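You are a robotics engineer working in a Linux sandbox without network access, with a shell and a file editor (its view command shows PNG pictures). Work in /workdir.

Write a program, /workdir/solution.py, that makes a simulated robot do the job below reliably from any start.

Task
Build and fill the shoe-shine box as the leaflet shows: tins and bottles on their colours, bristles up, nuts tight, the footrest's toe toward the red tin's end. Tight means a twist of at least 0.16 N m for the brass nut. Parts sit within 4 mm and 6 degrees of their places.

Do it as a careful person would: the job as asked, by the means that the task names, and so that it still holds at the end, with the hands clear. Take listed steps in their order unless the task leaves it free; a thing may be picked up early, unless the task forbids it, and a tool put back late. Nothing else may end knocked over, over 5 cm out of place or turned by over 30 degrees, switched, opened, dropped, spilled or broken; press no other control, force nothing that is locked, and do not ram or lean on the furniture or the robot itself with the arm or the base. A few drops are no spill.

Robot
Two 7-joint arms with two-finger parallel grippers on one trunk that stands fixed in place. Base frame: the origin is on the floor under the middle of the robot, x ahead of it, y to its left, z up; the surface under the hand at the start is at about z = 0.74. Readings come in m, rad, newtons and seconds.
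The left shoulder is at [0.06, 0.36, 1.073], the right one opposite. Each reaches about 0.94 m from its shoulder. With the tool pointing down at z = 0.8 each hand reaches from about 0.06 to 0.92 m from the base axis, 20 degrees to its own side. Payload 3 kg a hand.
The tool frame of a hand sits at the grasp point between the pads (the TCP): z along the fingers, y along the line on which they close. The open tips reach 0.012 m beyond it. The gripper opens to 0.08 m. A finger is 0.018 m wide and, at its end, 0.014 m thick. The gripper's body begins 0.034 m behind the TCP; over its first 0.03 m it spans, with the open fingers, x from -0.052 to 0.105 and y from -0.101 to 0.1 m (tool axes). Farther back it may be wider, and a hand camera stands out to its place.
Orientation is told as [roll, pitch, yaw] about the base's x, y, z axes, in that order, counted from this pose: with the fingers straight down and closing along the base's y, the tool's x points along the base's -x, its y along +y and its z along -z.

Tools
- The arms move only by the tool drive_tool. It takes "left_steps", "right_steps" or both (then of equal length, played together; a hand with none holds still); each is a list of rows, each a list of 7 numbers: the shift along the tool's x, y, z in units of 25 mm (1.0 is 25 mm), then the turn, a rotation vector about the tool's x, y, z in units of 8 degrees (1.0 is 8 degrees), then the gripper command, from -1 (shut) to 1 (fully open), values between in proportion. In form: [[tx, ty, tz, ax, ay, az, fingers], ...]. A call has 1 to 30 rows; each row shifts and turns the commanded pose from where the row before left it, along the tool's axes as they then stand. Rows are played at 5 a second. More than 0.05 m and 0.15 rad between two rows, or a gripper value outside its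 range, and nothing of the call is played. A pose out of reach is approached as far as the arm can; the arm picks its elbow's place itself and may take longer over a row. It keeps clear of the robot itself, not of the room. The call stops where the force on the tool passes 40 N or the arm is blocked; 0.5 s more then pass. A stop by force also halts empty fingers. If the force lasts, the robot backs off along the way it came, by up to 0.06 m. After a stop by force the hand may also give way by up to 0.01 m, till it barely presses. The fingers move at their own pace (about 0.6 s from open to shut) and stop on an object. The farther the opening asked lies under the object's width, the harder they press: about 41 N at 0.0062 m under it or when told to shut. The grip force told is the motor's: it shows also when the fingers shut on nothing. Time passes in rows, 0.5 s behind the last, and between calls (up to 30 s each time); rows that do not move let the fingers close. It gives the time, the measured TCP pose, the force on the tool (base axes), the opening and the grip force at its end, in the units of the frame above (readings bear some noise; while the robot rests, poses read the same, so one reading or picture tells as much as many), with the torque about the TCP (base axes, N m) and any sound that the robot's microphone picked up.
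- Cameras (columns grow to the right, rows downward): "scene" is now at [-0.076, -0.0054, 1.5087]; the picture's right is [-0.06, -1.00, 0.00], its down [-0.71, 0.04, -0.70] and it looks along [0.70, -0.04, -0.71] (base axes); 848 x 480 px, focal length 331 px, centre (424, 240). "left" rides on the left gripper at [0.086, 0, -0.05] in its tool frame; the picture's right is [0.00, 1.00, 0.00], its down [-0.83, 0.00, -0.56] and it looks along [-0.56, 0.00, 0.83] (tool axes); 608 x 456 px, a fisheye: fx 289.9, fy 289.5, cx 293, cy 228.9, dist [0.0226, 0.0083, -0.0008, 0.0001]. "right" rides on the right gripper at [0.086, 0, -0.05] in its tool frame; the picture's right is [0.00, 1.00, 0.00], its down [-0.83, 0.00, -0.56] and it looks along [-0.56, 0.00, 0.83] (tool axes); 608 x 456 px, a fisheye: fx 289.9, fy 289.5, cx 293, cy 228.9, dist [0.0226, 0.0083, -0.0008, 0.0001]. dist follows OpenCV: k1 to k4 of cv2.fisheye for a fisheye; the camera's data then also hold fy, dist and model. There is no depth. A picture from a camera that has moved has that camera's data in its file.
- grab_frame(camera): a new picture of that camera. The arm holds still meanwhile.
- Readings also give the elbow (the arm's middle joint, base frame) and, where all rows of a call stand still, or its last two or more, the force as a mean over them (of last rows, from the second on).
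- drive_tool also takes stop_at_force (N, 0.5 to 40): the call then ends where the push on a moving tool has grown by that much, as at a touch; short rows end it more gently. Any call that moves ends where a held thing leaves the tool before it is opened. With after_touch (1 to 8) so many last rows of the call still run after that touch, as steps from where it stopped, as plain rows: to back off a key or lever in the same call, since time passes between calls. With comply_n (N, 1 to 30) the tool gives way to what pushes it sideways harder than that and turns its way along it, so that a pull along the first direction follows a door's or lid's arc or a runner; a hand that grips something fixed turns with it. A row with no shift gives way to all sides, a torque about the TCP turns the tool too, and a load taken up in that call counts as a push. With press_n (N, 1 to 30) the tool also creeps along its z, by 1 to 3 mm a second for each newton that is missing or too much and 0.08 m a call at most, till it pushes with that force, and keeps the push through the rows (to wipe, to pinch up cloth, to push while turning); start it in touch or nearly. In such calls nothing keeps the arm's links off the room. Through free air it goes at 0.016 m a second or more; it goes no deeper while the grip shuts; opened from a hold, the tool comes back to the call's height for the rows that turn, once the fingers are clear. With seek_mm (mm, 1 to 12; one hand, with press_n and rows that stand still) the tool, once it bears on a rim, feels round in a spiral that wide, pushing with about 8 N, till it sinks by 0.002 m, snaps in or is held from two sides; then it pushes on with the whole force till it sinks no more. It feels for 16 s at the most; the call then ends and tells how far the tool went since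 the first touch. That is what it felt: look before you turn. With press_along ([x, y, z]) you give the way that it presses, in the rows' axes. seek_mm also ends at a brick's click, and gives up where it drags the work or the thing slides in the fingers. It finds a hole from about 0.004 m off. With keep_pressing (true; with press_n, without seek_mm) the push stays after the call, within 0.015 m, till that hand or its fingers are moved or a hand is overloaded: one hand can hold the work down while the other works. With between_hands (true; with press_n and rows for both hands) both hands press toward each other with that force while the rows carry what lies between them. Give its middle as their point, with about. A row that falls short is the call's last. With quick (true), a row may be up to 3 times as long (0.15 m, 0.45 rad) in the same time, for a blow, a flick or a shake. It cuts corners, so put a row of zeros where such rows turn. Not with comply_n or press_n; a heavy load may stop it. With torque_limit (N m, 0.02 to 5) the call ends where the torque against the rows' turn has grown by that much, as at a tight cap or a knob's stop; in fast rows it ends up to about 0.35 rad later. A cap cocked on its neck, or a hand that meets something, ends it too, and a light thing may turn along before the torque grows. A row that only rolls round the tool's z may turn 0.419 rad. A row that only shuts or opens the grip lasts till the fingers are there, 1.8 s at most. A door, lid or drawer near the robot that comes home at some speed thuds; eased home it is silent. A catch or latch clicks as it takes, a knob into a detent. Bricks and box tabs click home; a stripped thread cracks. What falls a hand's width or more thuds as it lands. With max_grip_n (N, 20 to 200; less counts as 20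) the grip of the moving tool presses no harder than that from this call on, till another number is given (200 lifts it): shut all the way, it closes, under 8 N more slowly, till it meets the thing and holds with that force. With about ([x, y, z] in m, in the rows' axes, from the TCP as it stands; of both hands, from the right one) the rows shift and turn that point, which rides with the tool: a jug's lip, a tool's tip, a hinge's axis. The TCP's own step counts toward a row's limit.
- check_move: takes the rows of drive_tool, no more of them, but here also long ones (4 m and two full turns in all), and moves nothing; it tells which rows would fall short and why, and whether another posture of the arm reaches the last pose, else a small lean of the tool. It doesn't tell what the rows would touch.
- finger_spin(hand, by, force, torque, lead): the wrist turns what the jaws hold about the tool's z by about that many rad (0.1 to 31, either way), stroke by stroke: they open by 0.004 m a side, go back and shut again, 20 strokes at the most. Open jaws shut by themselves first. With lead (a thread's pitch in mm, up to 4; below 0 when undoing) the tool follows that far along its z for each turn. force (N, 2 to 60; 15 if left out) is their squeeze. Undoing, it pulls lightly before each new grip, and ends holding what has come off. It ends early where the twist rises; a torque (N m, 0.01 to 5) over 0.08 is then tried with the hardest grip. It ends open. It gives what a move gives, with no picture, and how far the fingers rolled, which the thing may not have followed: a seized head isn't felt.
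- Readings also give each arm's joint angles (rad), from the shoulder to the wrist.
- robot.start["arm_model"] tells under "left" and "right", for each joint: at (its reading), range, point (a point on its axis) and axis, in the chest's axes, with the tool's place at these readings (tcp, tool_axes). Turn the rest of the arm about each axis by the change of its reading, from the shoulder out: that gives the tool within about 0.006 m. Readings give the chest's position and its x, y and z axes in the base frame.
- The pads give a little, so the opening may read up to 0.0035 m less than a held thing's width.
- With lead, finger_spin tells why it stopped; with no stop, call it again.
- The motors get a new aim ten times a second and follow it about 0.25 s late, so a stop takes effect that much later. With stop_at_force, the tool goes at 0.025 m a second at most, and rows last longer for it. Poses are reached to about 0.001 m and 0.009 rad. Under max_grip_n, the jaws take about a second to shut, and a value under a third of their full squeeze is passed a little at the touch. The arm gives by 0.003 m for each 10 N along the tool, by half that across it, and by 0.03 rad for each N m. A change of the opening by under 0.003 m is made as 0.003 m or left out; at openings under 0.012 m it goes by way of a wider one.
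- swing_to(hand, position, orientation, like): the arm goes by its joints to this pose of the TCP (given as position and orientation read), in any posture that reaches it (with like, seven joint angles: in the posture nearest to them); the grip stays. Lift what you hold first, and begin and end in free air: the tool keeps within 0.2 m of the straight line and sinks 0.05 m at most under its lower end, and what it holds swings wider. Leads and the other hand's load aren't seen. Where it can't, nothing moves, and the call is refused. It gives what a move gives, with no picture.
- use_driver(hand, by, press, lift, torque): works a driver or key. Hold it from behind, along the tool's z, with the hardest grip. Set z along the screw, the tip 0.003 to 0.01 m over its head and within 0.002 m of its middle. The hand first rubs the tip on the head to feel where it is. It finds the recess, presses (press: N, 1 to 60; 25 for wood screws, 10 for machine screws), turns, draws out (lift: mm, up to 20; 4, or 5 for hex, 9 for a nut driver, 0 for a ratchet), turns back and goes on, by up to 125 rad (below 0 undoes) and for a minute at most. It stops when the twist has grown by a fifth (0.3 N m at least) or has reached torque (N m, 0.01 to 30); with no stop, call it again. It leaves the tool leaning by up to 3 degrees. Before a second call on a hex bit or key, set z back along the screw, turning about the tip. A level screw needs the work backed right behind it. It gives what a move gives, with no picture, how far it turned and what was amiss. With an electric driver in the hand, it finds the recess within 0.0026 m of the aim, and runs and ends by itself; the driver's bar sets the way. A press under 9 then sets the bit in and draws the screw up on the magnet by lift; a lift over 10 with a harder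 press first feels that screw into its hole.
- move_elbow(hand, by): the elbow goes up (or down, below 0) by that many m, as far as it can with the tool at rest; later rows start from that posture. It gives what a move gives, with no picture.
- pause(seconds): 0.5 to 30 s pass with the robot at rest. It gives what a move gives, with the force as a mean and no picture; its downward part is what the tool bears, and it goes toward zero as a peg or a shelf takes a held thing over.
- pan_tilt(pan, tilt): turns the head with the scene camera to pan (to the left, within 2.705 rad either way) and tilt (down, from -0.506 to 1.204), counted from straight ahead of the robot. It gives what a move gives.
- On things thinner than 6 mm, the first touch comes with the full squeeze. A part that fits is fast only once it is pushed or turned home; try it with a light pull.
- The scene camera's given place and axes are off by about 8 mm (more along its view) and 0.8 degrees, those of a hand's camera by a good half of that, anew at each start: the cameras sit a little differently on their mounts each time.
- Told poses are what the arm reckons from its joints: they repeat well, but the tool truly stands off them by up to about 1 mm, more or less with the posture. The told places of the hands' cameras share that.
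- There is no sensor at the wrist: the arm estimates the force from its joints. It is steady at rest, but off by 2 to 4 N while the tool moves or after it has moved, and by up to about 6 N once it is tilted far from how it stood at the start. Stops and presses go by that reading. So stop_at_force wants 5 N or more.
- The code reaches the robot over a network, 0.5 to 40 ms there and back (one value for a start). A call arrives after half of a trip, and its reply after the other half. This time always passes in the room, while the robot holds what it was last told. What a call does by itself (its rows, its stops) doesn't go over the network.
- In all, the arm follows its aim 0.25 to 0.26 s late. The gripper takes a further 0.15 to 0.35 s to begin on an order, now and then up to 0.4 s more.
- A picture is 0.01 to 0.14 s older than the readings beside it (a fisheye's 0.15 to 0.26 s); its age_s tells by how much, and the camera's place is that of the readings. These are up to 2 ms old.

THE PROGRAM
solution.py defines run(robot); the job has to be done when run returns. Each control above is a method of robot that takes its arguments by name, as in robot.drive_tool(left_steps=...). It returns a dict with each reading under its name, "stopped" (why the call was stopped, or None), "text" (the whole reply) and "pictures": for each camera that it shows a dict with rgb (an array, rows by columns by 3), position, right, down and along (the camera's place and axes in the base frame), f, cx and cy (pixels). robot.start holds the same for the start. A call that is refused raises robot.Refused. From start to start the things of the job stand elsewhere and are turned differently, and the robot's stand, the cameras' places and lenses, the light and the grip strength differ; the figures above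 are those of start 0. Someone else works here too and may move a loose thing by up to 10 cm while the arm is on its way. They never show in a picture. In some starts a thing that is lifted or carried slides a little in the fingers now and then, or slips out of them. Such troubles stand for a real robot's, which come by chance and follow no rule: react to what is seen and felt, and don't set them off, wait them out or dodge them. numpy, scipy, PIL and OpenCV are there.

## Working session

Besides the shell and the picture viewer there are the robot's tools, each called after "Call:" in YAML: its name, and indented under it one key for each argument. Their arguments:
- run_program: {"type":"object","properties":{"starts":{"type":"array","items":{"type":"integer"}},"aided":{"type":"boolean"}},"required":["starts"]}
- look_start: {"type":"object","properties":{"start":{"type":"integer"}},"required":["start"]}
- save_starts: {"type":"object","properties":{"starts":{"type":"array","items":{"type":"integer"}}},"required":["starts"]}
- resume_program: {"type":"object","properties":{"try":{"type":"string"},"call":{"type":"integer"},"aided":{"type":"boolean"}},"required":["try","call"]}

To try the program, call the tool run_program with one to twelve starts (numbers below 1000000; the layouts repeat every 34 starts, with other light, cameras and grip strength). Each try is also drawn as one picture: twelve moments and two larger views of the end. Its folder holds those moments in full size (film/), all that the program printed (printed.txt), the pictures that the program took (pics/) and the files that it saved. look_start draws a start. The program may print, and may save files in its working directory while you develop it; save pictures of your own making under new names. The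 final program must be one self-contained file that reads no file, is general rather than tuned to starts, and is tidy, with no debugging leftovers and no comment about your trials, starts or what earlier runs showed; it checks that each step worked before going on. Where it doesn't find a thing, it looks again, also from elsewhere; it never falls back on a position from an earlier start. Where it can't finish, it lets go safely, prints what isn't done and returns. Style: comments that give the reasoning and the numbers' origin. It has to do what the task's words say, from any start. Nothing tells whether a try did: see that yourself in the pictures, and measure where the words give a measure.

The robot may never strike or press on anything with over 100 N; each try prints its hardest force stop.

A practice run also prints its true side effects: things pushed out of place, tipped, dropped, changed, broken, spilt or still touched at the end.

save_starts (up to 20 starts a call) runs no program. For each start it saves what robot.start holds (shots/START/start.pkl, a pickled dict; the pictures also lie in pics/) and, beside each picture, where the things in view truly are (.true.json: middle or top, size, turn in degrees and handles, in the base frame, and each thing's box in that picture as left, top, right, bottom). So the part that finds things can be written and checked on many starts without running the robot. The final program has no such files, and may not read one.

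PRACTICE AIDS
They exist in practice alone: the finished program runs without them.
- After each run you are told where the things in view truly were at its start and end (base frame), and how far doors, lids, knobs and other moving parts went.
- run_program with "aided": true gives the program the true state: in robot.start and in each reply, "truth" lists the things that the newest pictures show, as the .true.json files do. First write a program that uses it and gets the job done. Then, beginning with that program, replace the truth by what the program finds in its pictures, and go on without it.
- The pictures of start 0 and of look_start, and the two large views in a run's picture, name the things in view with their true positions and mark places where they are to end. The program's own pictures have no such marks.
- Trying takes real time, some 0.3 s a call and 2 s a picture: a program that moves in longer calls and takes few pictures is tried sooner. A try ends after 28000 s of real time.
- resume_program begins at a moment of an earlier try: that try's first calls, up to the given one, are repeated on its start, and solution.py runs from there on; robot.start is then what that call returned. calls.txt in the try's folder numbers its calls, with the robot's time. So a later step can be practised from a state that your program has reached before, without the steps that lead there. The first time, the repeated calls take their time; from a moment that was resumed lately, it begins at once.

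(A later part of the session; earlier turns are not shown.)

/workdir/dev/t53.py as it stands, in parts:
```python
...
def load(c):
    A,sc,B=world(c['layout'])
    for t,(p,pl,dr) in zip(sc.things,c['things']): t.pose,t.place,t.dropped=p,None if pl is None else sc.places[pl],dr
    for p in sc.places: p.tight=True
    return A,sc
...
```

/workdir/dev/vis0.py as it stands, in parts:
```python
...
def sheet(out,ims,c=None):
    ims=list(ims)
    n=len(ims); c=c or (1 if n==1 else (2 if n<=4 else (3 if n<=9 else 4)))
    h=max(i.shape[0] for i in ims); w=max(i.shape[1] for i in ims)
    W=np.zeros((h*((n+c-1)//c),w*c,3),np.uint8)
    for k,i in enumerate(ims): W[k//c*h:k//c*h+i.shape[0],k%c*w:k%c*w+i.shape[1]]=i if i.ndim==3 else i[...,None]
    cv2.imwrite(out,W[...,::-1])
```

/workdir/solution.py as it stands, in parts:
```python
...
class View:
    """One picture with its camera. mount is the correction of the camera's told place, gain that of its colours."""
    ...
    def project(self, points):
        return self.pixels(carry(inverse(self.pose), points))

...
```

```bash
cd /workdir/runs/032_start34027; cat > /workdir/dev/sheet.py <<'EOF'
import sys,glob,json,cv2,numpy as np,re
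run,a,b=sys.argv[1],int(sys.argv[2]),int(sys.argv[3]); cols=int(sys.argv[4]) if len(sys.argv)>4 else 6
d='/workdir/runs/'+run
fs=sorted(glob.glob(d+'/pics/*.png'),key=lambda f:int(f.split('/')[-1].split('_')[0]))
fs=[f for f in fs if a<=int(f.split('/')[-1].split('_')[0])<=b]
w=1500//cols; tiles=[]
for f in fs:
    t=cv2.resize(cv2.imread(f),(w,w*3//4),interpolation=cv2.INTER_AREA); cv2.putText(t,f.split('/')[-1][:-4],(3,16),0,0.5,(0,255,255),2); tiles.append(t)
while len(tiles)%cols: tiles.append(tiles[0]*0)
cv2.imwrite('/tmp/sheet.png',np.vstack([np.hstack(tiles[i:i+cols]) for i in range(0,len(tiles),cols)])); print(len(fs))
EOF
ls pics | grep png | sed 's/.png//' | sort -n | tr '\n' ' ' | cut -c1-2600; echo; cat pics/$(ls pics | grep json | sed -n 50p); echo; grep grab_frame calls.txt | awk '{printf "%s:%d ",$1,$2}' | cut -c1-2500
```

```text
000_left 000_right 000_scene 005_scene 009_left 012_left 016_left 019_left 025_right 028_right 032_right 035_right 039_right 043_right 046_right 050_right 054_right 066_right 068_left 080_right 082_left 089_right 098_right 100_left 110_right 113_left 118_right 121_right 126_right 129_right 141_right 143_left 152_right 154_left 160_right 172_right 174_left 183_right 186_left 191_right 202_right 204_left 218_right 220_left 225_right 236_right 238_left 247_right 249_left 255_right 258_right 261_right 266_right 276_right 279_left 286_right 288_left 293_right 297_right 301_right 304_right 314_right 316_left 329_right 331_left 336_right 339_right 343_right 348_right 357_right 359_left 368_right 370_left 375_right 385_right 387_left 393_right 395_left 401_right 403_left 409_right 421_right 423_left 431_right 433_left 438_right 440_left 450_right 452_left 458_right 460_left 469_right 471_left 477_right 479_left 486_right 488_left 498_right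 509_right 511_left 520_right 522_left 528_right 530_left 535_right 539_right 542_right 546_right 549_right 552_right 556_right 559_right 562_right 569_left 573_left 576_left 579_left 582_left 585_left 588_left 591_left 595_left 601_right 604_right 608_right 611_right 614_right 618_right 623_left 626_left 629_left 632_left 635_left 639_left 643_right 646_right 651_right 654_right 657_right 661_right 665_right 668_right 671_right 675_right 686_right 689_right 692_right 695_right 698_right 701_right 705_right 714_right 716_left 726_right 728_left 733_right 735_left 752_right 754_left 761_right 763_left 770_right 772_left 783_right 786_right 789_right 792_right 803_right 805_left 811_right 813_left 819_right 821_left 826_right 829_right 832_right 835_right 845_right 847_left 864_right 866_left 876_right 878_left 881_right 883_left 889_right 891_left 894_right 896_left 905_right 907_left 910_right 912_left 917_right 919_left 922_right 924_left 934_right 936_left 939_right 941_left 951_right 953_left 967_left 970_left 973_left 976_left 984_left 986_right 996_left 998_right 1005_left 1007_right 1012_right 1015_right 1018_right 1022_right 1035_right 1039_right 1043_right 1046_right 1056_right 1058_left 1068_right 1070_left 1075_right 1077_left 1087_right 1089_left 1094_right 1096_left 1107_right 1109_left 1114_right 1116_left 1122_right 1124_left 1127_right 1129_left 1134_right 1136_left 1141_right 1143_left 1153_right 1155_left 1167_right 1169_left 1176_right 1178_left 1184_right 1186_left 1197_right 1207_right 1209_left 1218_right 1220_left 1225_right 1227_left 1237_right 1239_left 1244_right 1246_left 1257_right 1259_left 1262_righ

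{"position": [0.8352, -0.0542, 0.9031], "right": [0.9995, 0.0099, -0.0301], "down": [0.0234, -0.8701, 0.4922], "along": [-0.0214, -0.4927, -0.87], "f": 289.9, "cx": 293.0, "cy": 228.9, "fy": 289.5, "dist": [0.0226, 0.0083, -0.0008, 0.0001], "model": "fisheye", "age_s": 0.197}
4:5 7:12 10:15 13:19 16:23 20:34 23:38 26:42 29:46 32:61 35:65 38:69 41:73 44:108 53:130 55:131 65:145 67:147 72:161 80:182 82:183 91:196 93:197 97:210 100:215 104:224 107:230 117:255 119:256 127:268 129:269 134:285 144:309 146:310 155:323 157:324 162:339 171:362 173:363 186:382 188:383 193:397 203:421 205:422 213:434 215:435 220:452 223:457 226:464 230:478 240:502 242:503 249:514 251:515 256:528 259:533 263:542 266:552 275:572 277:573 289:591 291:592 296:606 299:611 303:620 307:634 316:657 318:658 326:670 328:671 333:688 342:709 344:711 350:720 352:721 358:729 360:731 365:745 377:772 379:773 386:784 388:785 393:796 395:797 405:811 407:813 412:823 414:824 423:849 425:850 431:859 433:860 439:868 441:870 451:888 461:913 463:914 472:927 474:929 480:939 482:940 487:955 490:962 493:969 497:979 500:986 503:992 506:1019 509:1023 512:1031 519:1069 522:1076 525:1083 528:1094 531:1099 534:1105 537:1117 540:1122 544:1131 549:1151 552:1158 556:1166 559:1175 562:1180 566:1190 570:1206 573:1213 576:1219 579:1227 582:1233 586:1242 590:1258 593:1266 597:1273 600:1281 603:1287 607:1296 611:1308 614:1315 617:1322 621:1336 631:1353 634:1360 637:1366 640:1387 643:1394 646:1401 649:1413 658:1431 660:1433 670:1447 672:1448 677:1458 679:1459 695:1488 697:1489 704:1501 706:1502 713:1512 715:1514 726:1538 729:1545 732:1552 735:1558 745:1579 747:1580 753:1589 755:1590 761:1600 763:1602 768:1616 771:1623 774:1629 777:1636 786:1655 788:1656 805:1693 807:1694 817:1709 819:1710 822:1715 824:1717 830:1726 832:1728 835:1733 837:1734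 845:1746 847:1747 850:1751 852:1753 857:1759 859:1761 862:1765 864:1766 874:1781 876:1782 879:1788 881:1789 891:1806 893:1807 906:1844 909:1849 912:1856 915:1893 923:1913 925:1914 935:1928 937:1929 943:1940 945:1941 950:1969 953:1976 956:1982 960:2006 973:2033 976:2038 980:2046 983:2063 993:2088 995:2089 1005:2103 1007:2104 1012:2114 1014:2116 1024:2129 1026:2130 1031:2141 1033:2142 1043:2158 1045:2159 1050:2166 1052:2167 1058:2177 1060:2178 1063:2182 1065:2183 1070:2191 1072:2192 1077:2199 1079:2201 1089:2216 1091:2217 1103:2250 1105:2252 1111:2260 1113:2261 1119:2269 1121:2270 1132:2295 1142:2320 1144:2321 1153:2334 1155:2335 1160:2346 1162:2347 1172:2361 1174:2363 1179:2373 1181:2375 1191:2390 1193:2391 1196:2395 1198:2397 1208:2411 1210:2412 1213:2416 1215:2418 1224:2430 1226:2432 1231:2442 1233:2444 1243:2460 1245:2461 1255:2492 1257:2493 1263:2501 1265:2503 1271:2510 1273:2511 1284:2537 1294:2562 1296:2563 1306:2577 1308:2578 1313:2587 1315:2589 1321:25
```

```bash
cd /workdir/dev; python3 sheet.py 032_start34027 476 592 5
```

```text
28
```

View /tmp/sheet.png

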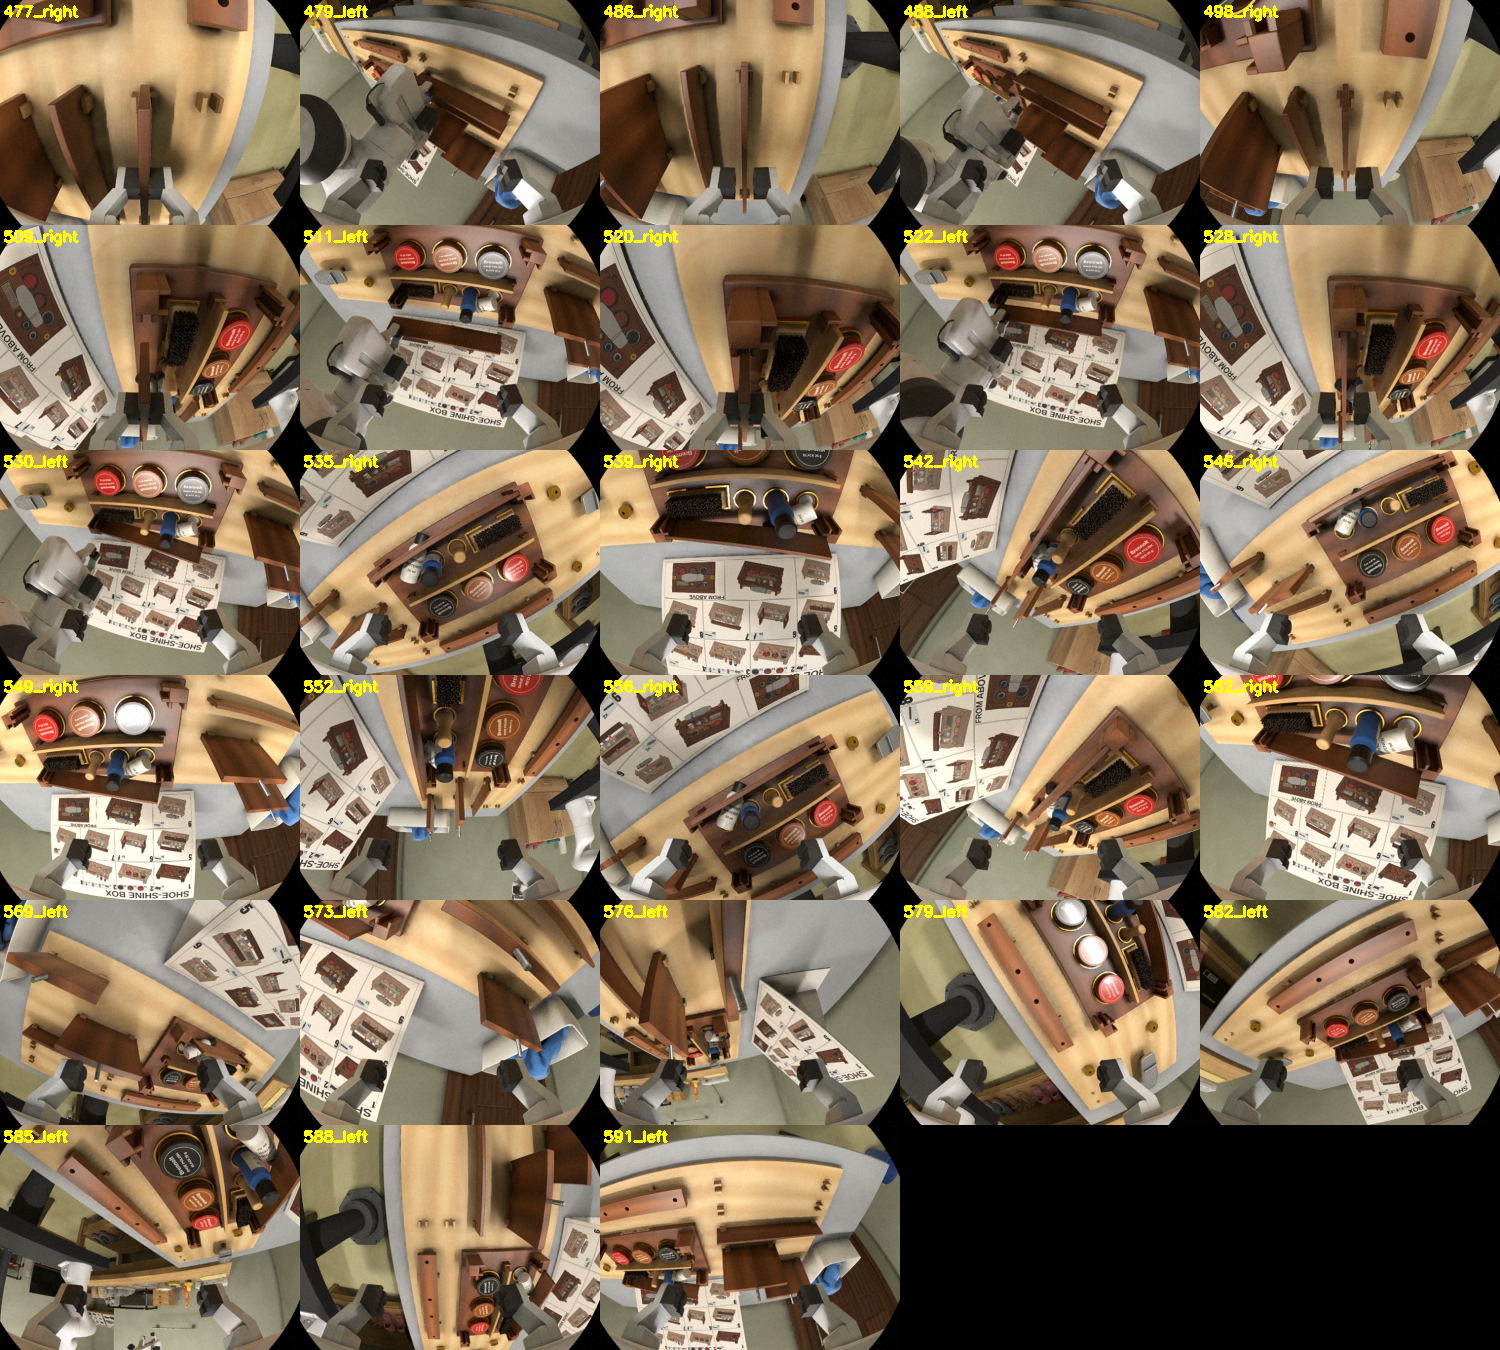

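```bash
cd /workdir/runs/032_start34027/pics; python3 - <<'EOF'
import cv2,json,numpy as np,sys
sys.path.insert(0,'/workdir')
from solution import View,carry
P=np.array([0.796,-0.002,0.81])
tiles=[]
for n in '385_right 387_left 393_right 395_left 401_right 403_left 421_right 423_left 431_right 433_left 438_right 440_left 509_right 511_left 520_right 522_left 528_right 530_left 535_right 546_right'.split():
    j=json.load(open(n+'.json')); im=cv2.imread(n+'.png'); j['rgb']=im
    u,v=View(j,np.eye(4)).project(P[None])[0].astype(int)
    im=cv2.copyMakeBorder(im,200,200,200,200,0)
    u=int(np.clip(u,-100,700)); v=int(np.clip(v,-100,550))
    t=cv2.resize(im[v+200-75:v+200+75,u+200-75:u+200+75],(300,300),interpolation=cv2.INTER_CUBIC); cv2.putText(t,n,(3,16),0,0.5,(0,255,255),2); tiles.append(t)
cv2.imwrite('/tmp/sheet.png',np.vstack([np.hstack(tiles[i:i+5]) for i in range(0,20,5)]))
EOF
sed -n '340,400p' ../calls.txt | awk '{printf "%s:%s:%s ",$1,$2,substr($4,1,5)}'
```

```text
340:708.9:drive 341:709.9:pause 342:709.9:grab_ 343:711.3:pause 344:711.3:grab_ 345:714.6:drive 346:716.1:drive 347:717.5:drive 348:719.2:drive 349:720.2:pause 350:720.2:grab_ 351:721.5:pause 352:721.5:grab_ 353:725.0:drive 354:726.8:drive 355:728.1:drive 356:728.8:drive 357:729.8:pause 358:729.8:grab_ 359:731.2:pause 360:731.2:grab_ 361:736.2:drive 362:739.9:drive 363:744.2:drive 364:745.3:pause 365:745.3:grab_ 366:747.2:drive 367:748.5:drive 368:750.0:drive 369:752.4:drive 370:753.7:drive 371:755.4:drive 372:759.5:drive 373:763.2:drive 374:767.4:drive 375:771.3:drive 376:772.4:pause 377:772.4:grab_ 378:773.7:pause 379:773.8:grab_ 380:777.1:drive 381:778.5:drive 382:779.9:drive 383:781.2:drive 384:782.9:drive 385:784.0:pause 386:784.0:grab_ 387:785.3:pause 388:785.3:grab_ 389:790.8:drive 390:792.7:drive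 391:795.0:drive 392:796.1:pause 393:796.1:grab_ 394:797.5:pause 395:797.5:grab_ 396:800.8:drive 397:802.2:drive 398:803.5:drive 399:805.1:drive 400:806.4:drive 
```

View /tmp/sheet.png

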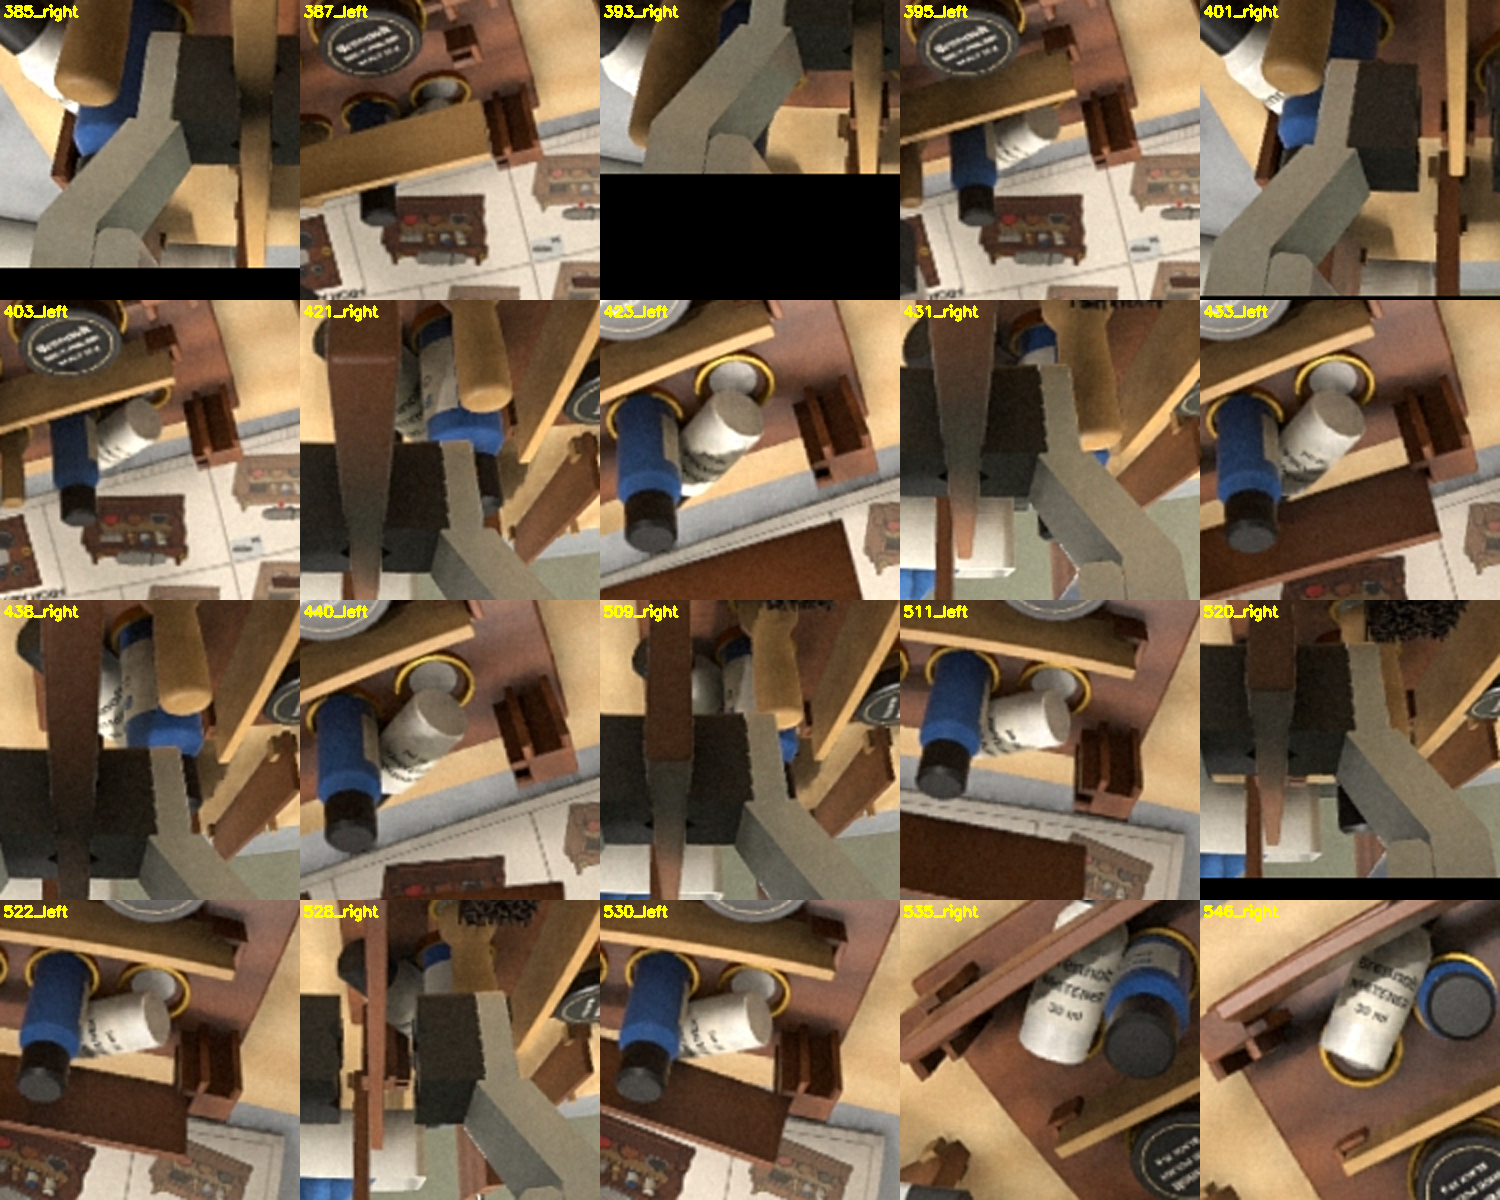

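```bash
cd /workdir/runs/032_start34027/pics; python3 - <<'EOF'
import cv2,numpy as np
tiles=[]
for n in '343_right 348_right 357_right 359_left 368_right 370_left'.split():
    t=cv2.resize(cv2.imread(n+'.png'),None,fx=0.85,fy=0.85,interpolation=cv2.INTER_AREA); cv2.putText(t,n,(3,16),0,0.5,(0,255,255),2); tiles.append(t)
cv2.imwrite('/tmp/sheet.png',np.vstack([np.hstack(tiles[i:i+3]) for i in range(0,6,3)]))
EOF
sed -n '300,334p' ../calls.txt | awk '{printf "%s:%s:%s ",$1,$2,substr($4,1,5)}'; cat /workdir/dev/src/47_scene.py
```

```text
300:615.6:drive 301:619.1:drive 302:620.1:pause 303:620.2:grab_ 304:627.9:drive 305:633.2:drive 306:634.3:pause 307:634.3:grab_ 308:636.0:drive 309:638.3:drive 310:639.6:drive 311:641.3:drive 312:646.0:drive 313:650.3:drive 314:656.3:drive 315:657.3:pause 316:657.4:grab_ 317:658.7:pause 318:658.7:grab_ 319:661.6:drive 320:663.0:drive 321:665.1:drive 322:666.2:drive 323:667.5:drive 324:669.0:drive 325:670.0:pause 326:670.1:grab_ 327:671.4:pause 328:671.4:grab_ 329:678.3:drive 330:683.2:drive 331:687.1:drive 332:688.1:pause 333:688.2:grab_ 334:690.0:drive # ---------------------------------------------------------------------------
# The scene: what the pictures have shown of every part
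# ---------------------------------------------------------------------------

# Likeness from which a part counts as plainly seen and as found, and under which it is in doubt and gone.
CLEAR, FOUND, DOUBTFUL, GONE = 0.5, 0.36, 0.2, 0.08

# How a part may lie about, as turns about its x axis in degrees: upright, over the work board's
# edge or against the leaflet, on its side, upside down. The footrest tips over its row of pegs.
# The rarer a stance is, the more it has to beat the others by in likeness.
LEANS = {'tin': {0: 0, 22: 0.02, 90: 0.2, 180: 0.28}, 'nut': {0: 0, 24: 0.04, 90: 0.1, 180: 0.1},
         'bottle': {0: 0, 32: 0.03, 55: 0.03, 90: 0}, 'dauber': {0: 0, 40: 0.03, 70: 0.03, 94: 0},
         'brush': {0: 0, 22: 0.03, 90: 0.08, 180: 0.1}, 'footrest': {0: 0, 52: 0, -52: 0, 180: 0.08},
         'bridge': {0: 0, 90: 0.05}, 'divider': {0: 0, 45: 0.05, 90: 0}, 'board': {0: 0, 45: 0.05, 90: 0}}

PAD = np.array([(x, 0, z) for x in range(-8, 9, 2) for z in range(-6, 12, 2)]) * MM   # points on a finger's pad, in the tool's axes


def is_round(kind):
    return kind.split()[-1] in ('tin', 'bottle', 'dauber', 'nut')


def is_tall(kind):
    return kind.split()[-1] in ('bottle', 'dauber')


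def is_plank(kind):
    return kind.split()[-1] in ('divider', 'board', 'bridge')


def is_long(kind):
    return SHAPES[kind].radius > 60 * MM


def hangs_by_stud(thing, gap):
    return thing.kind == 'end board' and gap < 8 * MM


def odd_leans(thing):
    """Every way in which a fallen part may lie on others: rolled about its length, and with one end up to 80 mm higher."""
    rolls = range(-165 if thing.kind == 'footrest' else 0, 181, 15)
    pitches = [0] if is_round(thing.kind) else np.arange(-3, 4) * 14 * MM / thing.shape.radius
    return [(turn(y=pitch) @ turn(x=roll * DEG), 0.25) for roll in rolls for pitch in pitches]


def around(point, reach):
    return point[0] - reach, point[0] + reach, point[1] - reach, point[1] + reach


def within(point, region):
    return region[0] < point[0] < region[1] and region[2] < point[1] < region[3]


def is_level(pose):
    return tilt(pose) < 2 * DEG


class Scene:
    def __init__(self):
        self.base = Thing('base', np.eye(4), BASE)
        self.leaflet = Thing('leaflet', None, LEAFLET)
        self.fixtures = [self.base, self.leaflet, Thing('fittings', np.eye(4), FITTINGS), Thing('bin', np.eye(4), BIN)]
        self.things = [Thing(kind) for kind in (*SEATS, 'nut', 'nut', 'footrest')] + [Thing(*rack) for rack in RACKS]
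        self.steps = leaflet_steps()
        self.places = [place for step in self.steps for place in step]
        self.failures = []

    def obstacles(self, *without):
        return Obstacles([t for t in self.fixtures + self.things if t not in without], self.failures)

    def others(self, *without):
        """What may hide a part."""
        return [(t.shape, t.pose) for t in [self.base, *self.things] if t.pose is not None and t not in without]

    @property
    def lost(self):
        return [t for t in self.things if t.pose is None]

    def find_leaflet(self, views):
        """The leaflet stands behind the box, facing the robot. Returns whether it was found."""

        def best(poses):
            return max([fitted(views, LEAFLET, pose, (3, 6, 1, 0.1, 0.1, 1), self.others()) for pose in poses],
                       key=lambda found: found[1], default=(None, 0))

        stances = stances_of(LEAFLET, np.eye(4), np.arange(-14, 15) * DEG)
        pose, support = best(sweep(views, LEAFLET, stances, (0.21, 0.33, -0.09, 0.09), lambda points: [TABLE_Z], 8))
        if pose is not None:
            # Its long foot fixes all but the place along that line, which only its two sides show.
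            pose, support = best([pose @ shift(y=y) for y in np.arange(-0.24, 0.24, 10 * MM)])
        self.leaflet.pose = pose
        return support > 0.4

    def base_in(self, views):
        """The base's pose as the views show it, or None. It is loose and slides under a few newtons."""
        old = self.base.pose
        level = frame(old[:3, 3] * (1, 1, 0), (0, 0, heading(old[:, 0])))
        pose, support = tracked(views, BASE, [level], (1, 1, 0.7, 0.12, 0.12, 0.2), (4, 4, 0.7, 0.12, 0.12, 1), self.others(self.base))
        return pose if support > 0.2 else None

    def strayed_base_in(self, views):
        """The same for a base that has been pushed far. Its true pose has a support over 0.4, a false one under 0.3."""
        stances = stances_of(BASE, np.eye(4), np.arange(-25, 26, 2.5) * DEG)
        for guess in sweep(views, BASE, stances, around(self.base.centre, 0.14), lambda points: [BOARD_Z], 5):
            contents = [(t.shape, guess @ inverse(self.base.pose) @ t.pose) for t in self.things if t.place]
            pose, support = fitted(views, BASE, guess, (4, 4, 0.7, 0.12, 0.12, 1.5), contents, True)
            if support > 0.35 and likeness(views, BASE, pose, contents)[1] > 0.3:
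                return pose
        return None

    def track_base(self, views, far=False):
        """Moves the base, with all that is in it, to where the views show it. Returns whether they do."""
        pose = self.base_in(views)
        if pose is None and far:
            pose = self.strayed_base_in(views)
        self.base.sure = pose is not None
        if self.base.sure:
            for thing in self.things:
                if thing.place:
                    thing.pose = pose @ inverse(self.base.pose) @ thing.pose
            self.base.pose = pose
        return self.base.sure

    def fit_held(self, thing, tool, gap, views):
        """Corrects the pose of a thing between the pads, by the hand's own view and, if there is one, one from the side.

        It can only slide and swing in the plane of the pads, the tool's x-z plane. Returns how well it then shows.
        """
        others, shape, start = self.others(thing), thing.shape, thing.pose

        def rarity(slide, swing):
            # As a rule it has stayed put. If not, it has mostly slid downward, and that by any length.
            slide = np.maximum(slide / MM, (-np.inf, -np.inf, -11)) * (1, 1, 0.3)
            return 0.02 * np.linalg.norm(slide, axis=-1) + min(0.01 * abs(swing) / DEG, 0.06)

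        def belies_gap(pose, slides):
            # What lies between the pads has to be as wide as they stand apart, or up to 3.5 mm wider.
            inner, outer = (shape.depth(carry(inverse(pose), carry(tool, PAD + (0, width / 2, 0)) - slides[:, None])).max(1)
                            for width in (gap - 3 * MM, gap + 5 * MM))
            return (inner < 0) | (outer > 0)

        slides = np.array([(x, 0, z) for x in range(-32, 33) for z in range(-32, 33)]) * MM @ tool[:3, :3].T
        slides = slides[np.linalg.norm(slides - np.clip(slides, -20 * MM * UP, -5 * MM * UP), axis=1) < 11.5 * MM]
        belied = belies_gap(start, slides)
        # An end board that hangs by its stud swings farther, and spins about the stud too.
        most, spins, give = (48 * DEG, np.arange(-24, 25, 4) * DEG, 2) if hangs_by_stud(thing, gap) else (30 * DEG, [0], 0.5)
        # From one swing to the next, the thing's far end moves by about 1.5 mm.
        count = round(most / np.clip(1.5 * MM / shape.radius, 1.2 * DEG, 4 * DEG))
        rough = []
        for swing, spin in itertools.product(np.arange(-count, count + 1) * most / count, spins):
            pose = tool @ turn(y=swing) @ inverse(tool) @ start @ turn(z=spin)
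            scores = shifted_scores(views, shape, pose, slides) - 0.2 * (rarity(slides, 3 * swing) + 0.3 * belied)
            rough += [(scores[k], swing, frame(slides[k]) @ pose) for k in np.argsort(-scores)[:30]]
        rough.sort(key=lambda guess: -guess[0])
        guesses = distinct(shape.corners, [start] + [pose for _, swing, pose in rough if swing == 0], 4, 2.5 * MM)
        guesses = distinct(shape.corners, guesses + [pose for _, _, pose in rough], 7, 2.5 * MM)
        found = []
        for guess in guesses:
            pose, support = fitted(views, shape, guess, (1.2, 0.4, 1.2, give, 0.7, give, 3), others, False, tool)
            change, score = inverse(tool) @ pose @ inverse(start) @ tool, 0.6 * likeness(views, shape, pose, others)[0] + 0.4 * support
            doubt = rarity(tool[:3, :3] @ change[:3, 3], rotation_vector(change)[1]) + 0.3 * belies_gap(pose, np.zeros((1, 3)))[0]
            found.append((score - doubt, score, pose))
        _, score, thing.pose = max(found, key=lambda entry: entry[0])
        return score

    def refit(self, thing, views, wide=False):
        """Corrects a part's pose by the views. Returns its likeness, or None if they show too little of it."""
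        others, guesses = self.others(thing), [thing.pose]
        if thing.place:
            spreads = (1.2, 1.2, 1, 0.7, 0.7, 0.7)
            if thing.kind == 'nut' and not thing.place.tight:
                guesses = [shift(z=height * MM) @ thing.place.goal(self) for height in (0, 3, 6)]
        else:
            spreads = (3, 3, 0.7, 0.3, 0.3, 2) if is_level(thing.pose) else (3, 3, 2, 4, 4, 4)
        poses = [fitted(views, thing.shape, guess, spreads, others, wide)[0] for guess in guesses]
        (score, shown), pose = max([(likeness(views, thing.shape, pose, others), pose) for pose in poses], key=lambda found: found[0])
        if shown < 0.4:
            return None
        if is_round(thing.kind):
            # No picture tells a round part's roll, so it keeps the one that its grasp was planned for.
            pose = pose @ turn(z=-heading((inverse(thing.pose) @ pose)[:2, 0]))
        if score > DOUBTFUL:
            thing.pose = rested(thing.shape, pose)
        return score

    def seems_gone(self, thing, views, least_shown):
        """Whether a part that was felt and seen to sit in its place is plainly not there."""
        score, shown = likeness(views, thing.shape, thing.pose, self.others(thing))
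        return score < GONE and shown > least_shown and not thing.trusted

    def misfit(self, shape, pose, without):
        """How far (m) a pose is from one in which a part could rest: sunk into something, afloat, or about to topple."""
        points, centre = carry(pose, shape.points), carry(pose, shape.centre)
        inner = carry(pose, shape.skin[:, :3] - 1.5 * MM * shape.skin[:, 3:])
        touch = ground(points) - points[:, 2]
        depth = touch.max()
        for other in self.fixtures + self.things:
            if other.pose is not None and other is not without:
                if np.linalg.norm(other.centre - centre) < shape.radius + other.shape.radius:
                    back = inverse(other.pose)
                    into = other.shape.depth(carry(back, points))
                    touch = np.maximum(touch, into)
                    # Pins, sockets and racks reach into the parts that they hold. Two like parts at
                    # one pose only touch with their skins, so the room that they share counts too.
                    if other.kind != 'fittings':
                        depth = max(depth, into.max(), 50 * MM * np.mean(other.shape.depth(carry(back, inner)) > 0) - 5 * MM)
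        # Its middle has to lie over the points on which it bears, or nearly does.
        bearing = cv2.convexHull(np.float32(points[touch > min(touch.max(), 0) - 3.5 * MM, :2] / MM))
        overhang = -cv2.pointPolygonTest(bearing, tuple(centre[:2] / MM), True) * MM
        return max(depth, -touch.max(), min(overhang, 8 * MM))

    def sightings(self, thing, views, region, odd=False):
        """Poses in a region that look like this part, in its usual stances or in the odd ones, each with the stance's rarity."""
        shape, others = thing.shape, self.others(thing)
        # What falls into the filled box comes to lie on the parts there; elsewhere, on the tins, the bridge or the side boards.
        heaps = [0.012, 0.024, 0.036, 0.048] if any(t.place for t in self.things) else []
        heaps += [t.pose[2, 3] + BRIDGE_HEIGHT * MM for t in self.things if t.place and t.kind == 'bridge']
        beside = [0.009, 0.028] if thing.dropped and not odd else []
        # Holders keep a part at heights that the sweep does not try.
        held = [pose for kind, pose in RACKS if kind == thing.kind] + [
            shift(z=share * place.mouth) @ place.goal(self) for place in self.places for share in (0, 0.5) if place.kind == thing.kind]

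        def levels(points):
            heights = np.unique(ground(points))
            return [*heights, *(heaps[odd::1 + odd] if heights.max() == 0 else beside)]

        usual = [(turn(x=lean * DEG), rarity) for lean, rarity in LEANS[thing.kind.split()[-1]].items()]
        for lean, rarity in odd_leans(thing) if odd else usual:
            # The far end of a part moves by 7 mm from one stance to the next.
            radius = shape.radius * (np.sin(tilt(lean)) if is_round(thing.kind) else 1)
            yaws = np.linspace(0, 2 * np.pi, max(1, int(2 * np.pi * radius / (7 * MM))), endpoint=False)
            poses = sweep(views, shape, stances_of(shape, lean, yaws), region, levels, 1 if odd else 4)
            upright = is_level(lean) and not odd
            for pose in poses + held if upright else poses:
                pose = fitted(views, shape, pose, (3, 3, 1.2, 0.3, 0.3, 4) if upright else (3, 3, 3, 7, 7, 4), others)[0]
                # That a part has left its place takes plain proof.
                strayed = thing.last_place and apart(pose, thing.last_place.goal(self))[0] > 5 * MM
                yield pose, rarity * (0.2 if thing.dropped else 1) + 0.1 * bool(strayed)

    def search(self, things, views, region):
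        """Gives lost parts the poses that explain the views best, the clearest first."""

        def merit(thing, pose, rarity):
            score, shown = likeness(views, thing.shape, pose, self.others(thing))
            # Up to 3 mm of misfit are within the errors. One view alone does not tell a part's height.
            return score - rarity - 0.04 * max(self.misfit(thing.shape, pose, thing) / MM - 3, 0) - 0.3 * max(1.5 - shown, 0)

        poses = {}
        for thing in things:
            if thing.kind not in poses:
                found = poses[thing.kind] = list(self.sightings(thing, views, region))
                # The odd stances are many, so they are tried only round the spot where a part fell, and only in need.
                if thing.dropped and within(thing.last_seen, region) and not any(merit(thing, *one) > CLEAR + 0.15 for one in found):
                    found += self.sightings(thing, views, region, odd=True)
        queue = [[merit(thing, *found), thing, *found] for thing in things for found in poses[thing.kind]]
        while queue := sorted((entry for entry in queue if entry[1].pose is None and entry[0] > FOUND), key=lambda entry: -entry[0]):
            score, thing, pose, rarity = queue[0]
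            # Parts found meanwhile may have taken its room.
            queue[0][0] = merit(thing, pose, rarity)
            if queue[0][0] > score - 0.01:
                thing.pose, thing.clear = rested(thing.shape, pose), score > CLEAR

    def update(self, views, region):
        """Checks what is known of a region against the views, and searches it for what is missing."""
        self.track_base(views, far=True)
        unclear = []
        for thing in self.things:
            if thing.pose is None or not within(thing.centre, region):
                continue
            if thing.place and thing.sure:
                if self.seems_gone(thing, views, 1.2):
                    thing.lose()
                continue
            score = self.refit(thing, views, wide=not thing.place)
            if score is not None and score < (GONE if thing.place else CLEAR):
                unclear += [(thing, thing.pose)] * bool(score > DOUBTFUL)
                thing.lose()
        self.search(self.lost, views, region)
        for thing, pose in unclear:
            if thing.pose is None and self.misfit(thing.shape, pose, thing) < 5 * MM:
                thing.pose = pose
        self.take_stock()

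    def take_stock(self):
        """Notes which parts sit in their places."""
        for place in self.places:
            sitting = [t for t in self.things if t.kind == place.kind and t.pose is not None and place.holds(self, t)]
            for thing in self.things:
                if thing.place is place or thing in sitting[:1]:
                    thing.place = place if thing in sitting[:1] else None
```

View /tmp/sheet.png

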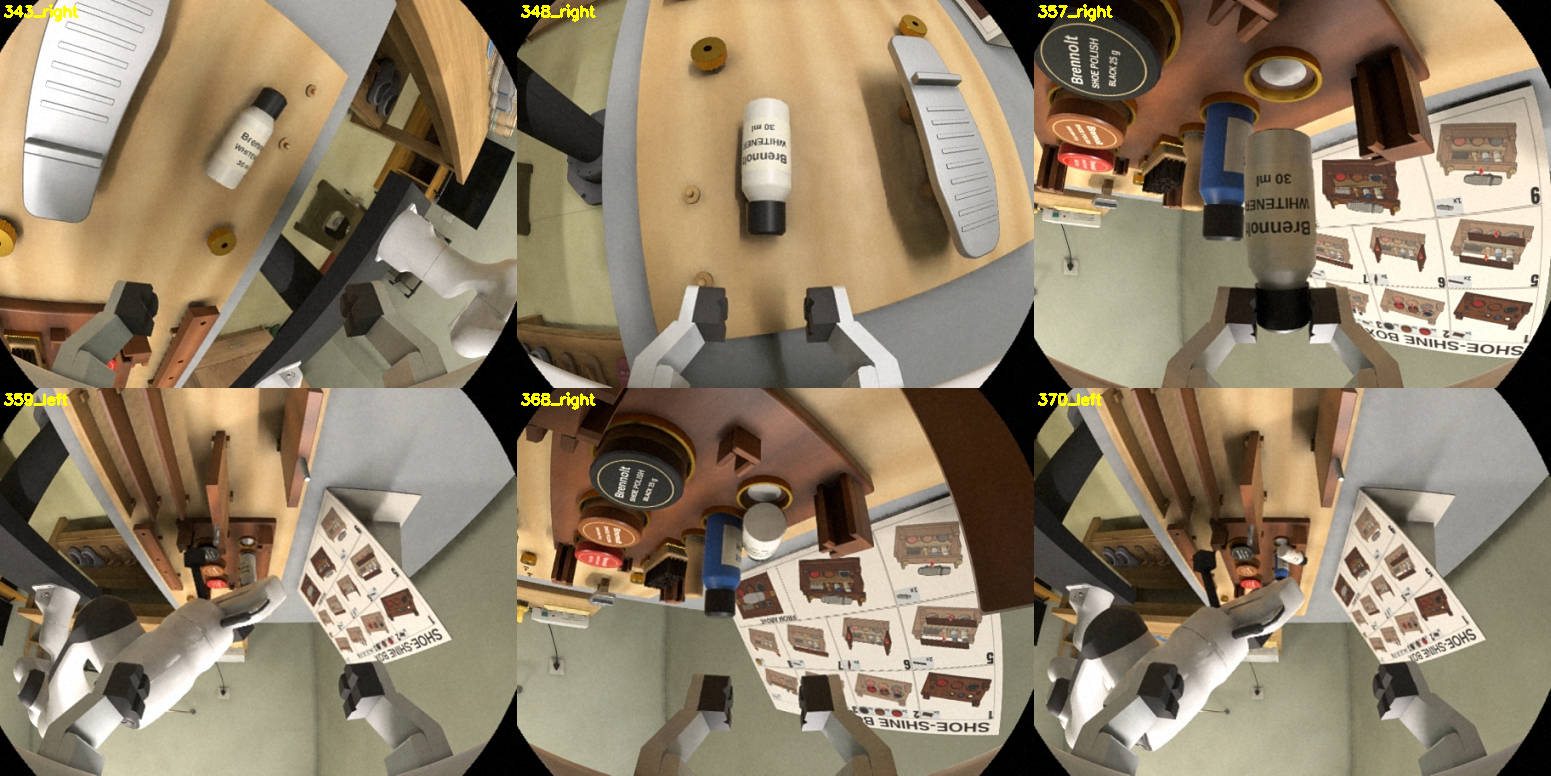

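```bash
cd /workdir/dev; export OMP_NUM_THREADS=1 OPENBLAS_NUM_THREADS=1; cat lib.py | head -30; sed -n '/^def likeness/,/^def [a-z]*/p' src/45_find.py src/30_vision.py | head -70; sed -n '/^def side_view/,/^def viewpoint/p' src/60_plan.py; grep -n '^HOVER\|RELEASE\|^SPARE\|STAND_OFF =' src/*.py | head; for k in 'white bottle' 'blue bottle' 'dauber'; do echo $k; grep -h "  refit $k P" /workdir/runs/03[01]_*/log.txt /workdir/runs/02[38]_*/log.txt | awk '{for(i=1;i<=NF;i++) if($i=="P") print $(i+1)}' | sort -n | tr '\n' ' '; echo; done
```

```text
import glob, os, pickle, sys, time
for _f in sorted(glob.glob('/workdir/dev/src/[0-8]*.py')):
    exec(compile(open(_f).read(), _f, 'exec'))
from vis0 import load, sheet
from explib import rot_of
np.set_printoptions(suppress=True, linewidth=200, precision=3)
def overlay(view, items, zoom=3, crop=None, others=(), gamma=0.7, size=None):
    pts=[Sighting(view,s,T,others,3) for s,T in items]
    allp=np.vstack([p.pixels for p in pts])
    if crop is None:
        if len(allp)==0: return np.zeros((10,10,3),np.uint8)
        lo=allp.min(0)-12; hi=allp.max(0)+12
    else: lo,hi=np.array(crop[:2],float),np.array(crop[2:],float)
    if size:
        c=(lo+hi)/2; zoom=min(size[0]/(hi-lo)[0],size[1]/(hi-lo)[1]); lo=c-np.array(size)/zoom/2; hi=c+np.array(size)/zoom/2
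    w,h=np.round((hi-lo)*zoom).astype(int)
    A=np.array([[zoom,0,-lo[0]*zoom],[0,zoom,-lo[1]*zoom]])
    im=cv2.warpAffine(view.rgb,A,(int(w),int(h)),flags=cv2.INTER_CUBIC)
    im=(255*(np.clip(im,0,255)/255)**gamma).astype(np.uint8)
    for p in pts:
        for q,s in zip(p.pixels,p.silhouette):
            cv2.circle(im,tuple(np.round((q-lo)*zoom*16).astype(int).tolist()),20,(0,255,0) if s else (0,255,255),-1,cv2.LINE_AA,4)
    return im
def d6(d): return frame(d[:3],d[3:6])

def shapefit(build, par, free, obs, blur=(2,1.5,1.1,0.8,0.7,0.7), psd=2.0, verbose=True, maxpts=None):
    """obs: list of dict(view, key, T, others); blocks: obs with the same key share a pose nudge (sd given), same mkey share a mount nudge"""
    global spread, SKIN_STEP, circle
    sp0, ss0, ci0 = spread, SKIN_STEP, circle
    SKIN_STEP=1.0
def likeness(views, shape, pose, others):
    """How well a shape at a pose explains the views, and how much of it they show (1 for all of it in one view).

    A part that is there gives 0.4 to 0.9, bare ground about 0.
    """
    total = shown = 0.0
    for view in views:
        spots, colours = shape.faces(carry(inverse(pose), view.pose[:3, 3]))
        spots = carry(pose, spots)
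        clear = view.clear(spots, others)
        sighting = Sighting(view, shape, pose, others, 3)
        if clear.any() and sighting.weights.sum() > 6:
            edges = np.average((sighting.clarity * np.exp(-0.5 * sighting.offsets ** 2)).max(1), weights=sighting.weights)
            u, v = np.round(view.project(spots[clear]) / 2).astype(int).T
            colour = view.evidence[[SLANTS + MATERIALS.index(name) for name in colours[clear]], v, u].mean()
            total, shown = total + clear.mean() * (edges + 0.7 * colour), shown + clear.mean()
    return total / (shown + 0.1), shown
# ---------------------------------------------------------------------------
# Pictures, and fitting shapes to their edges
# ---------------------------------------------------------------------------

EDGES_KEPT = 5


class View:
    """One picture with its camera. mount is the correction of the camera's told place, gain that of its colours."""

    def __init__(self, picture, mount, in_front=(), gain=1.0):
        self.rgb, self.gain = picture['rgb'].astype(np.float32), gain
        self.told = frame(picture['position'])
        axes = np.stack([picture['right'], picture['down'], picture['along']], 1)
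        self.told[:3, :3] = Rotation.from_matrix(axes).as_matrix()
        self.mount, self.in_front = mount, list(in_front)
        self.focal = np.array([picture['f'], picture.get('fy', picture['f'])])
        self.middle = np.array([picture['cx'], picture['cy']])
        self.fisheye = picture.get('dist')
        self.smooth = cv2.GaussianBlur(self.rgb, (0, 0), 0.7)
        self.slopes = [cv2.Sobel(self.smooth, cv2.CV_32F, *axis, scale=1 / 8) for axis in ((1, 0), (0, 1))]

    @property
    def pose(self):
        return self.told @ self.mount

    def evidence(self):
        return evidence_of(self)

    def rebase(self, axes):
        """Expresses the view in new axes, which are given in the old ones."""
        self.told = inverse(axes) @ self.told
        self.in_front = [(shape, inverse(axes) @ pose) for shape, pose in self.in_front]

    def pixels(self, local):
        """Pixels of points given in the camera's axes."""
        if self.fisheye is None:
            return local[..., :2] / np.maximum(local[..., 2:], 1e-6) * self.focal + self.middle
        radius = np.hypot(local[..., 0], local[..., 1]) + 1e-12
        angle = np.arctan2(radius, local[..., 2])
        k, square = self.fisheye, angle * angle
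        bent = angle * (1 + square * (k[0] + square * (k[1] + square * (k[2] + square * k[3]))))
        return local[..., :2] * (bent / radius)[..., None] * self.focal + self.middle

    def project(self, points):
        return self.pixels(carry(inverse(self.pose), points))

    def rays(self, pixels):
        """The directions in which these pixels of a fisheye look."""
        angles = np.linspace(0, 1.5, 100)
        bent = self.pixels(np.c_[np.sin(angles), 0 * angles, np.cos(angles)])[:, 0]
        flat = (pixels - self.middle) / self.focal
def side_view(arm, scene, margin):
    """A pose from which the other hand's camera sees the thing in this one from the side, or None."""
    thing, helper, obstacles = arm.load, arm.other, scene.obstacles()
    target, normal = thing.centre, arm.aim[:3, 1]
    poses, eyes = map(np.concatenate, zip(*[looking_at(target, distance, 32 * DEG) for distance in (0.28, 0.33, 0.39, 0.46)]))
    # The other hand is to go down, draw back and go home while the helper stands there.
    busy = np.array([shift(z=-60 * MM) @ arm.aim, arm.aim @ shift(z=-60 * MM)] + [
        between(arm.aim, arm.park, share) for share in (0, 0.25, 0.5)])
    # A view is worth the more the nearer it is, and the more squarely it shows the plane of the pads.
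    worths = 8 * (0.3 + abs(unit(eyes - target) @ normal)) * 0.3 / np.linalg.norm(eyes - target, axis=1)
    # From lower than 23 degrees the base shows too flat to tie the two views together.
    usable = (helper.room(poses, busy) > margin) & (unit(eyes - target)[:, 2] > np.sin(23 * DEG))
    efforts = np.where(usable, helper.effort(poses), np.inf)
    points = carry(thing.pose, thing.shape.points[::len(thing.shape.points) // 60 + 1])
    hiding = scene.others(thing) + [(hand_shape(round(arm.gap / MM), True), arm.aim)]
    best, chosen = 0, None
    for k in np.argsort(efforts - worths)[:60]:
        if efforts[k] - worths[k] >= best:
            break
        hidden = [shape.hides(carry(inverse(pose), points), carry(inverse(pose), eyes[k]), 0) for shape, pose in hiding]
        cost = efforts[k] - worths[k] * (1 - np.any(hidden, 0).mean())
        if cost < best and obstacles.clearance(poses[k], padded_hand(FULL_OPENING), 20 * MM) >= 20 * MM:
            if helper.room(route(helper, obstacles, poses[k])[2:], arm.aim[None]).min() > 0:
                best, chosen = cost, poses[k]
    return chosen
src/60_plan.py:5:SPARE = 5 * MM        # room on either side of a thing between the open fingers
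src/60_plan.py:6:RELEASE = 3 * MM      # the same when letting go, where the thing lies between them for sure
src/60_plan.py:8:HOVER = SLIDE + 5 * MM   # it waits this far above its holder while the cameras check both
src/60_plan.py:12:STAND_OFF = 55 * MM   # from this far back the hand's camera has the thing in the middle of its picture
src/60_plan.py:316:    end = Station(arms, obstacles, alike(kind, goal), grasps, place.mouth + HOVER, RELEASE, square=kind == 'nut' and not on_its_side)
src/70_job.py:361:        arm.grip(max(width + 2 * RELEASE, 12.5 * MM))
src/70_job.py:508:        arm.grip(max(arm.opening, arm.gap + 2 * RELEASE, 12.5 * MM))
white bottle
0.62 0.62 0.63 0.63 0.64 0.64 0.64 0.65 0.65 0.65 0.66 0.66 0.67 0.68 0.68 0.68 0.68 0.68 0.69 0.69 0.69 0.70 0.70 0.70 0.71 0.71 0.71 0.74 0.75 0.75 0.75 0.75 0.78 0.79 
blue bottle
0.51 0.52 0.53 0.55 0.55 0.55 0.55 0.56 0.57 0.58 0.60 0.60 0.60 0.60 0.60 0.61 0.61 0.61 0.61 0.61 0.61 0.61 0.62 0.62 0.63 0.63 0.63 0.63 0.64 0.64 0.67 0.68 0.68 0.68 
dauber
0.48 0.48 0.48 0.50 0.52 0.53 0.54 0.54 0.54 0.55 0.56 0.57 0.57 0.57 0.57 0.58 0.58 0.58 0.58 0.59 0.59 0.59 0.60 0.60 0.60 0.61 0.61 0.61 0.62 0.63 0.65 0.68 0.68 0.72 
```

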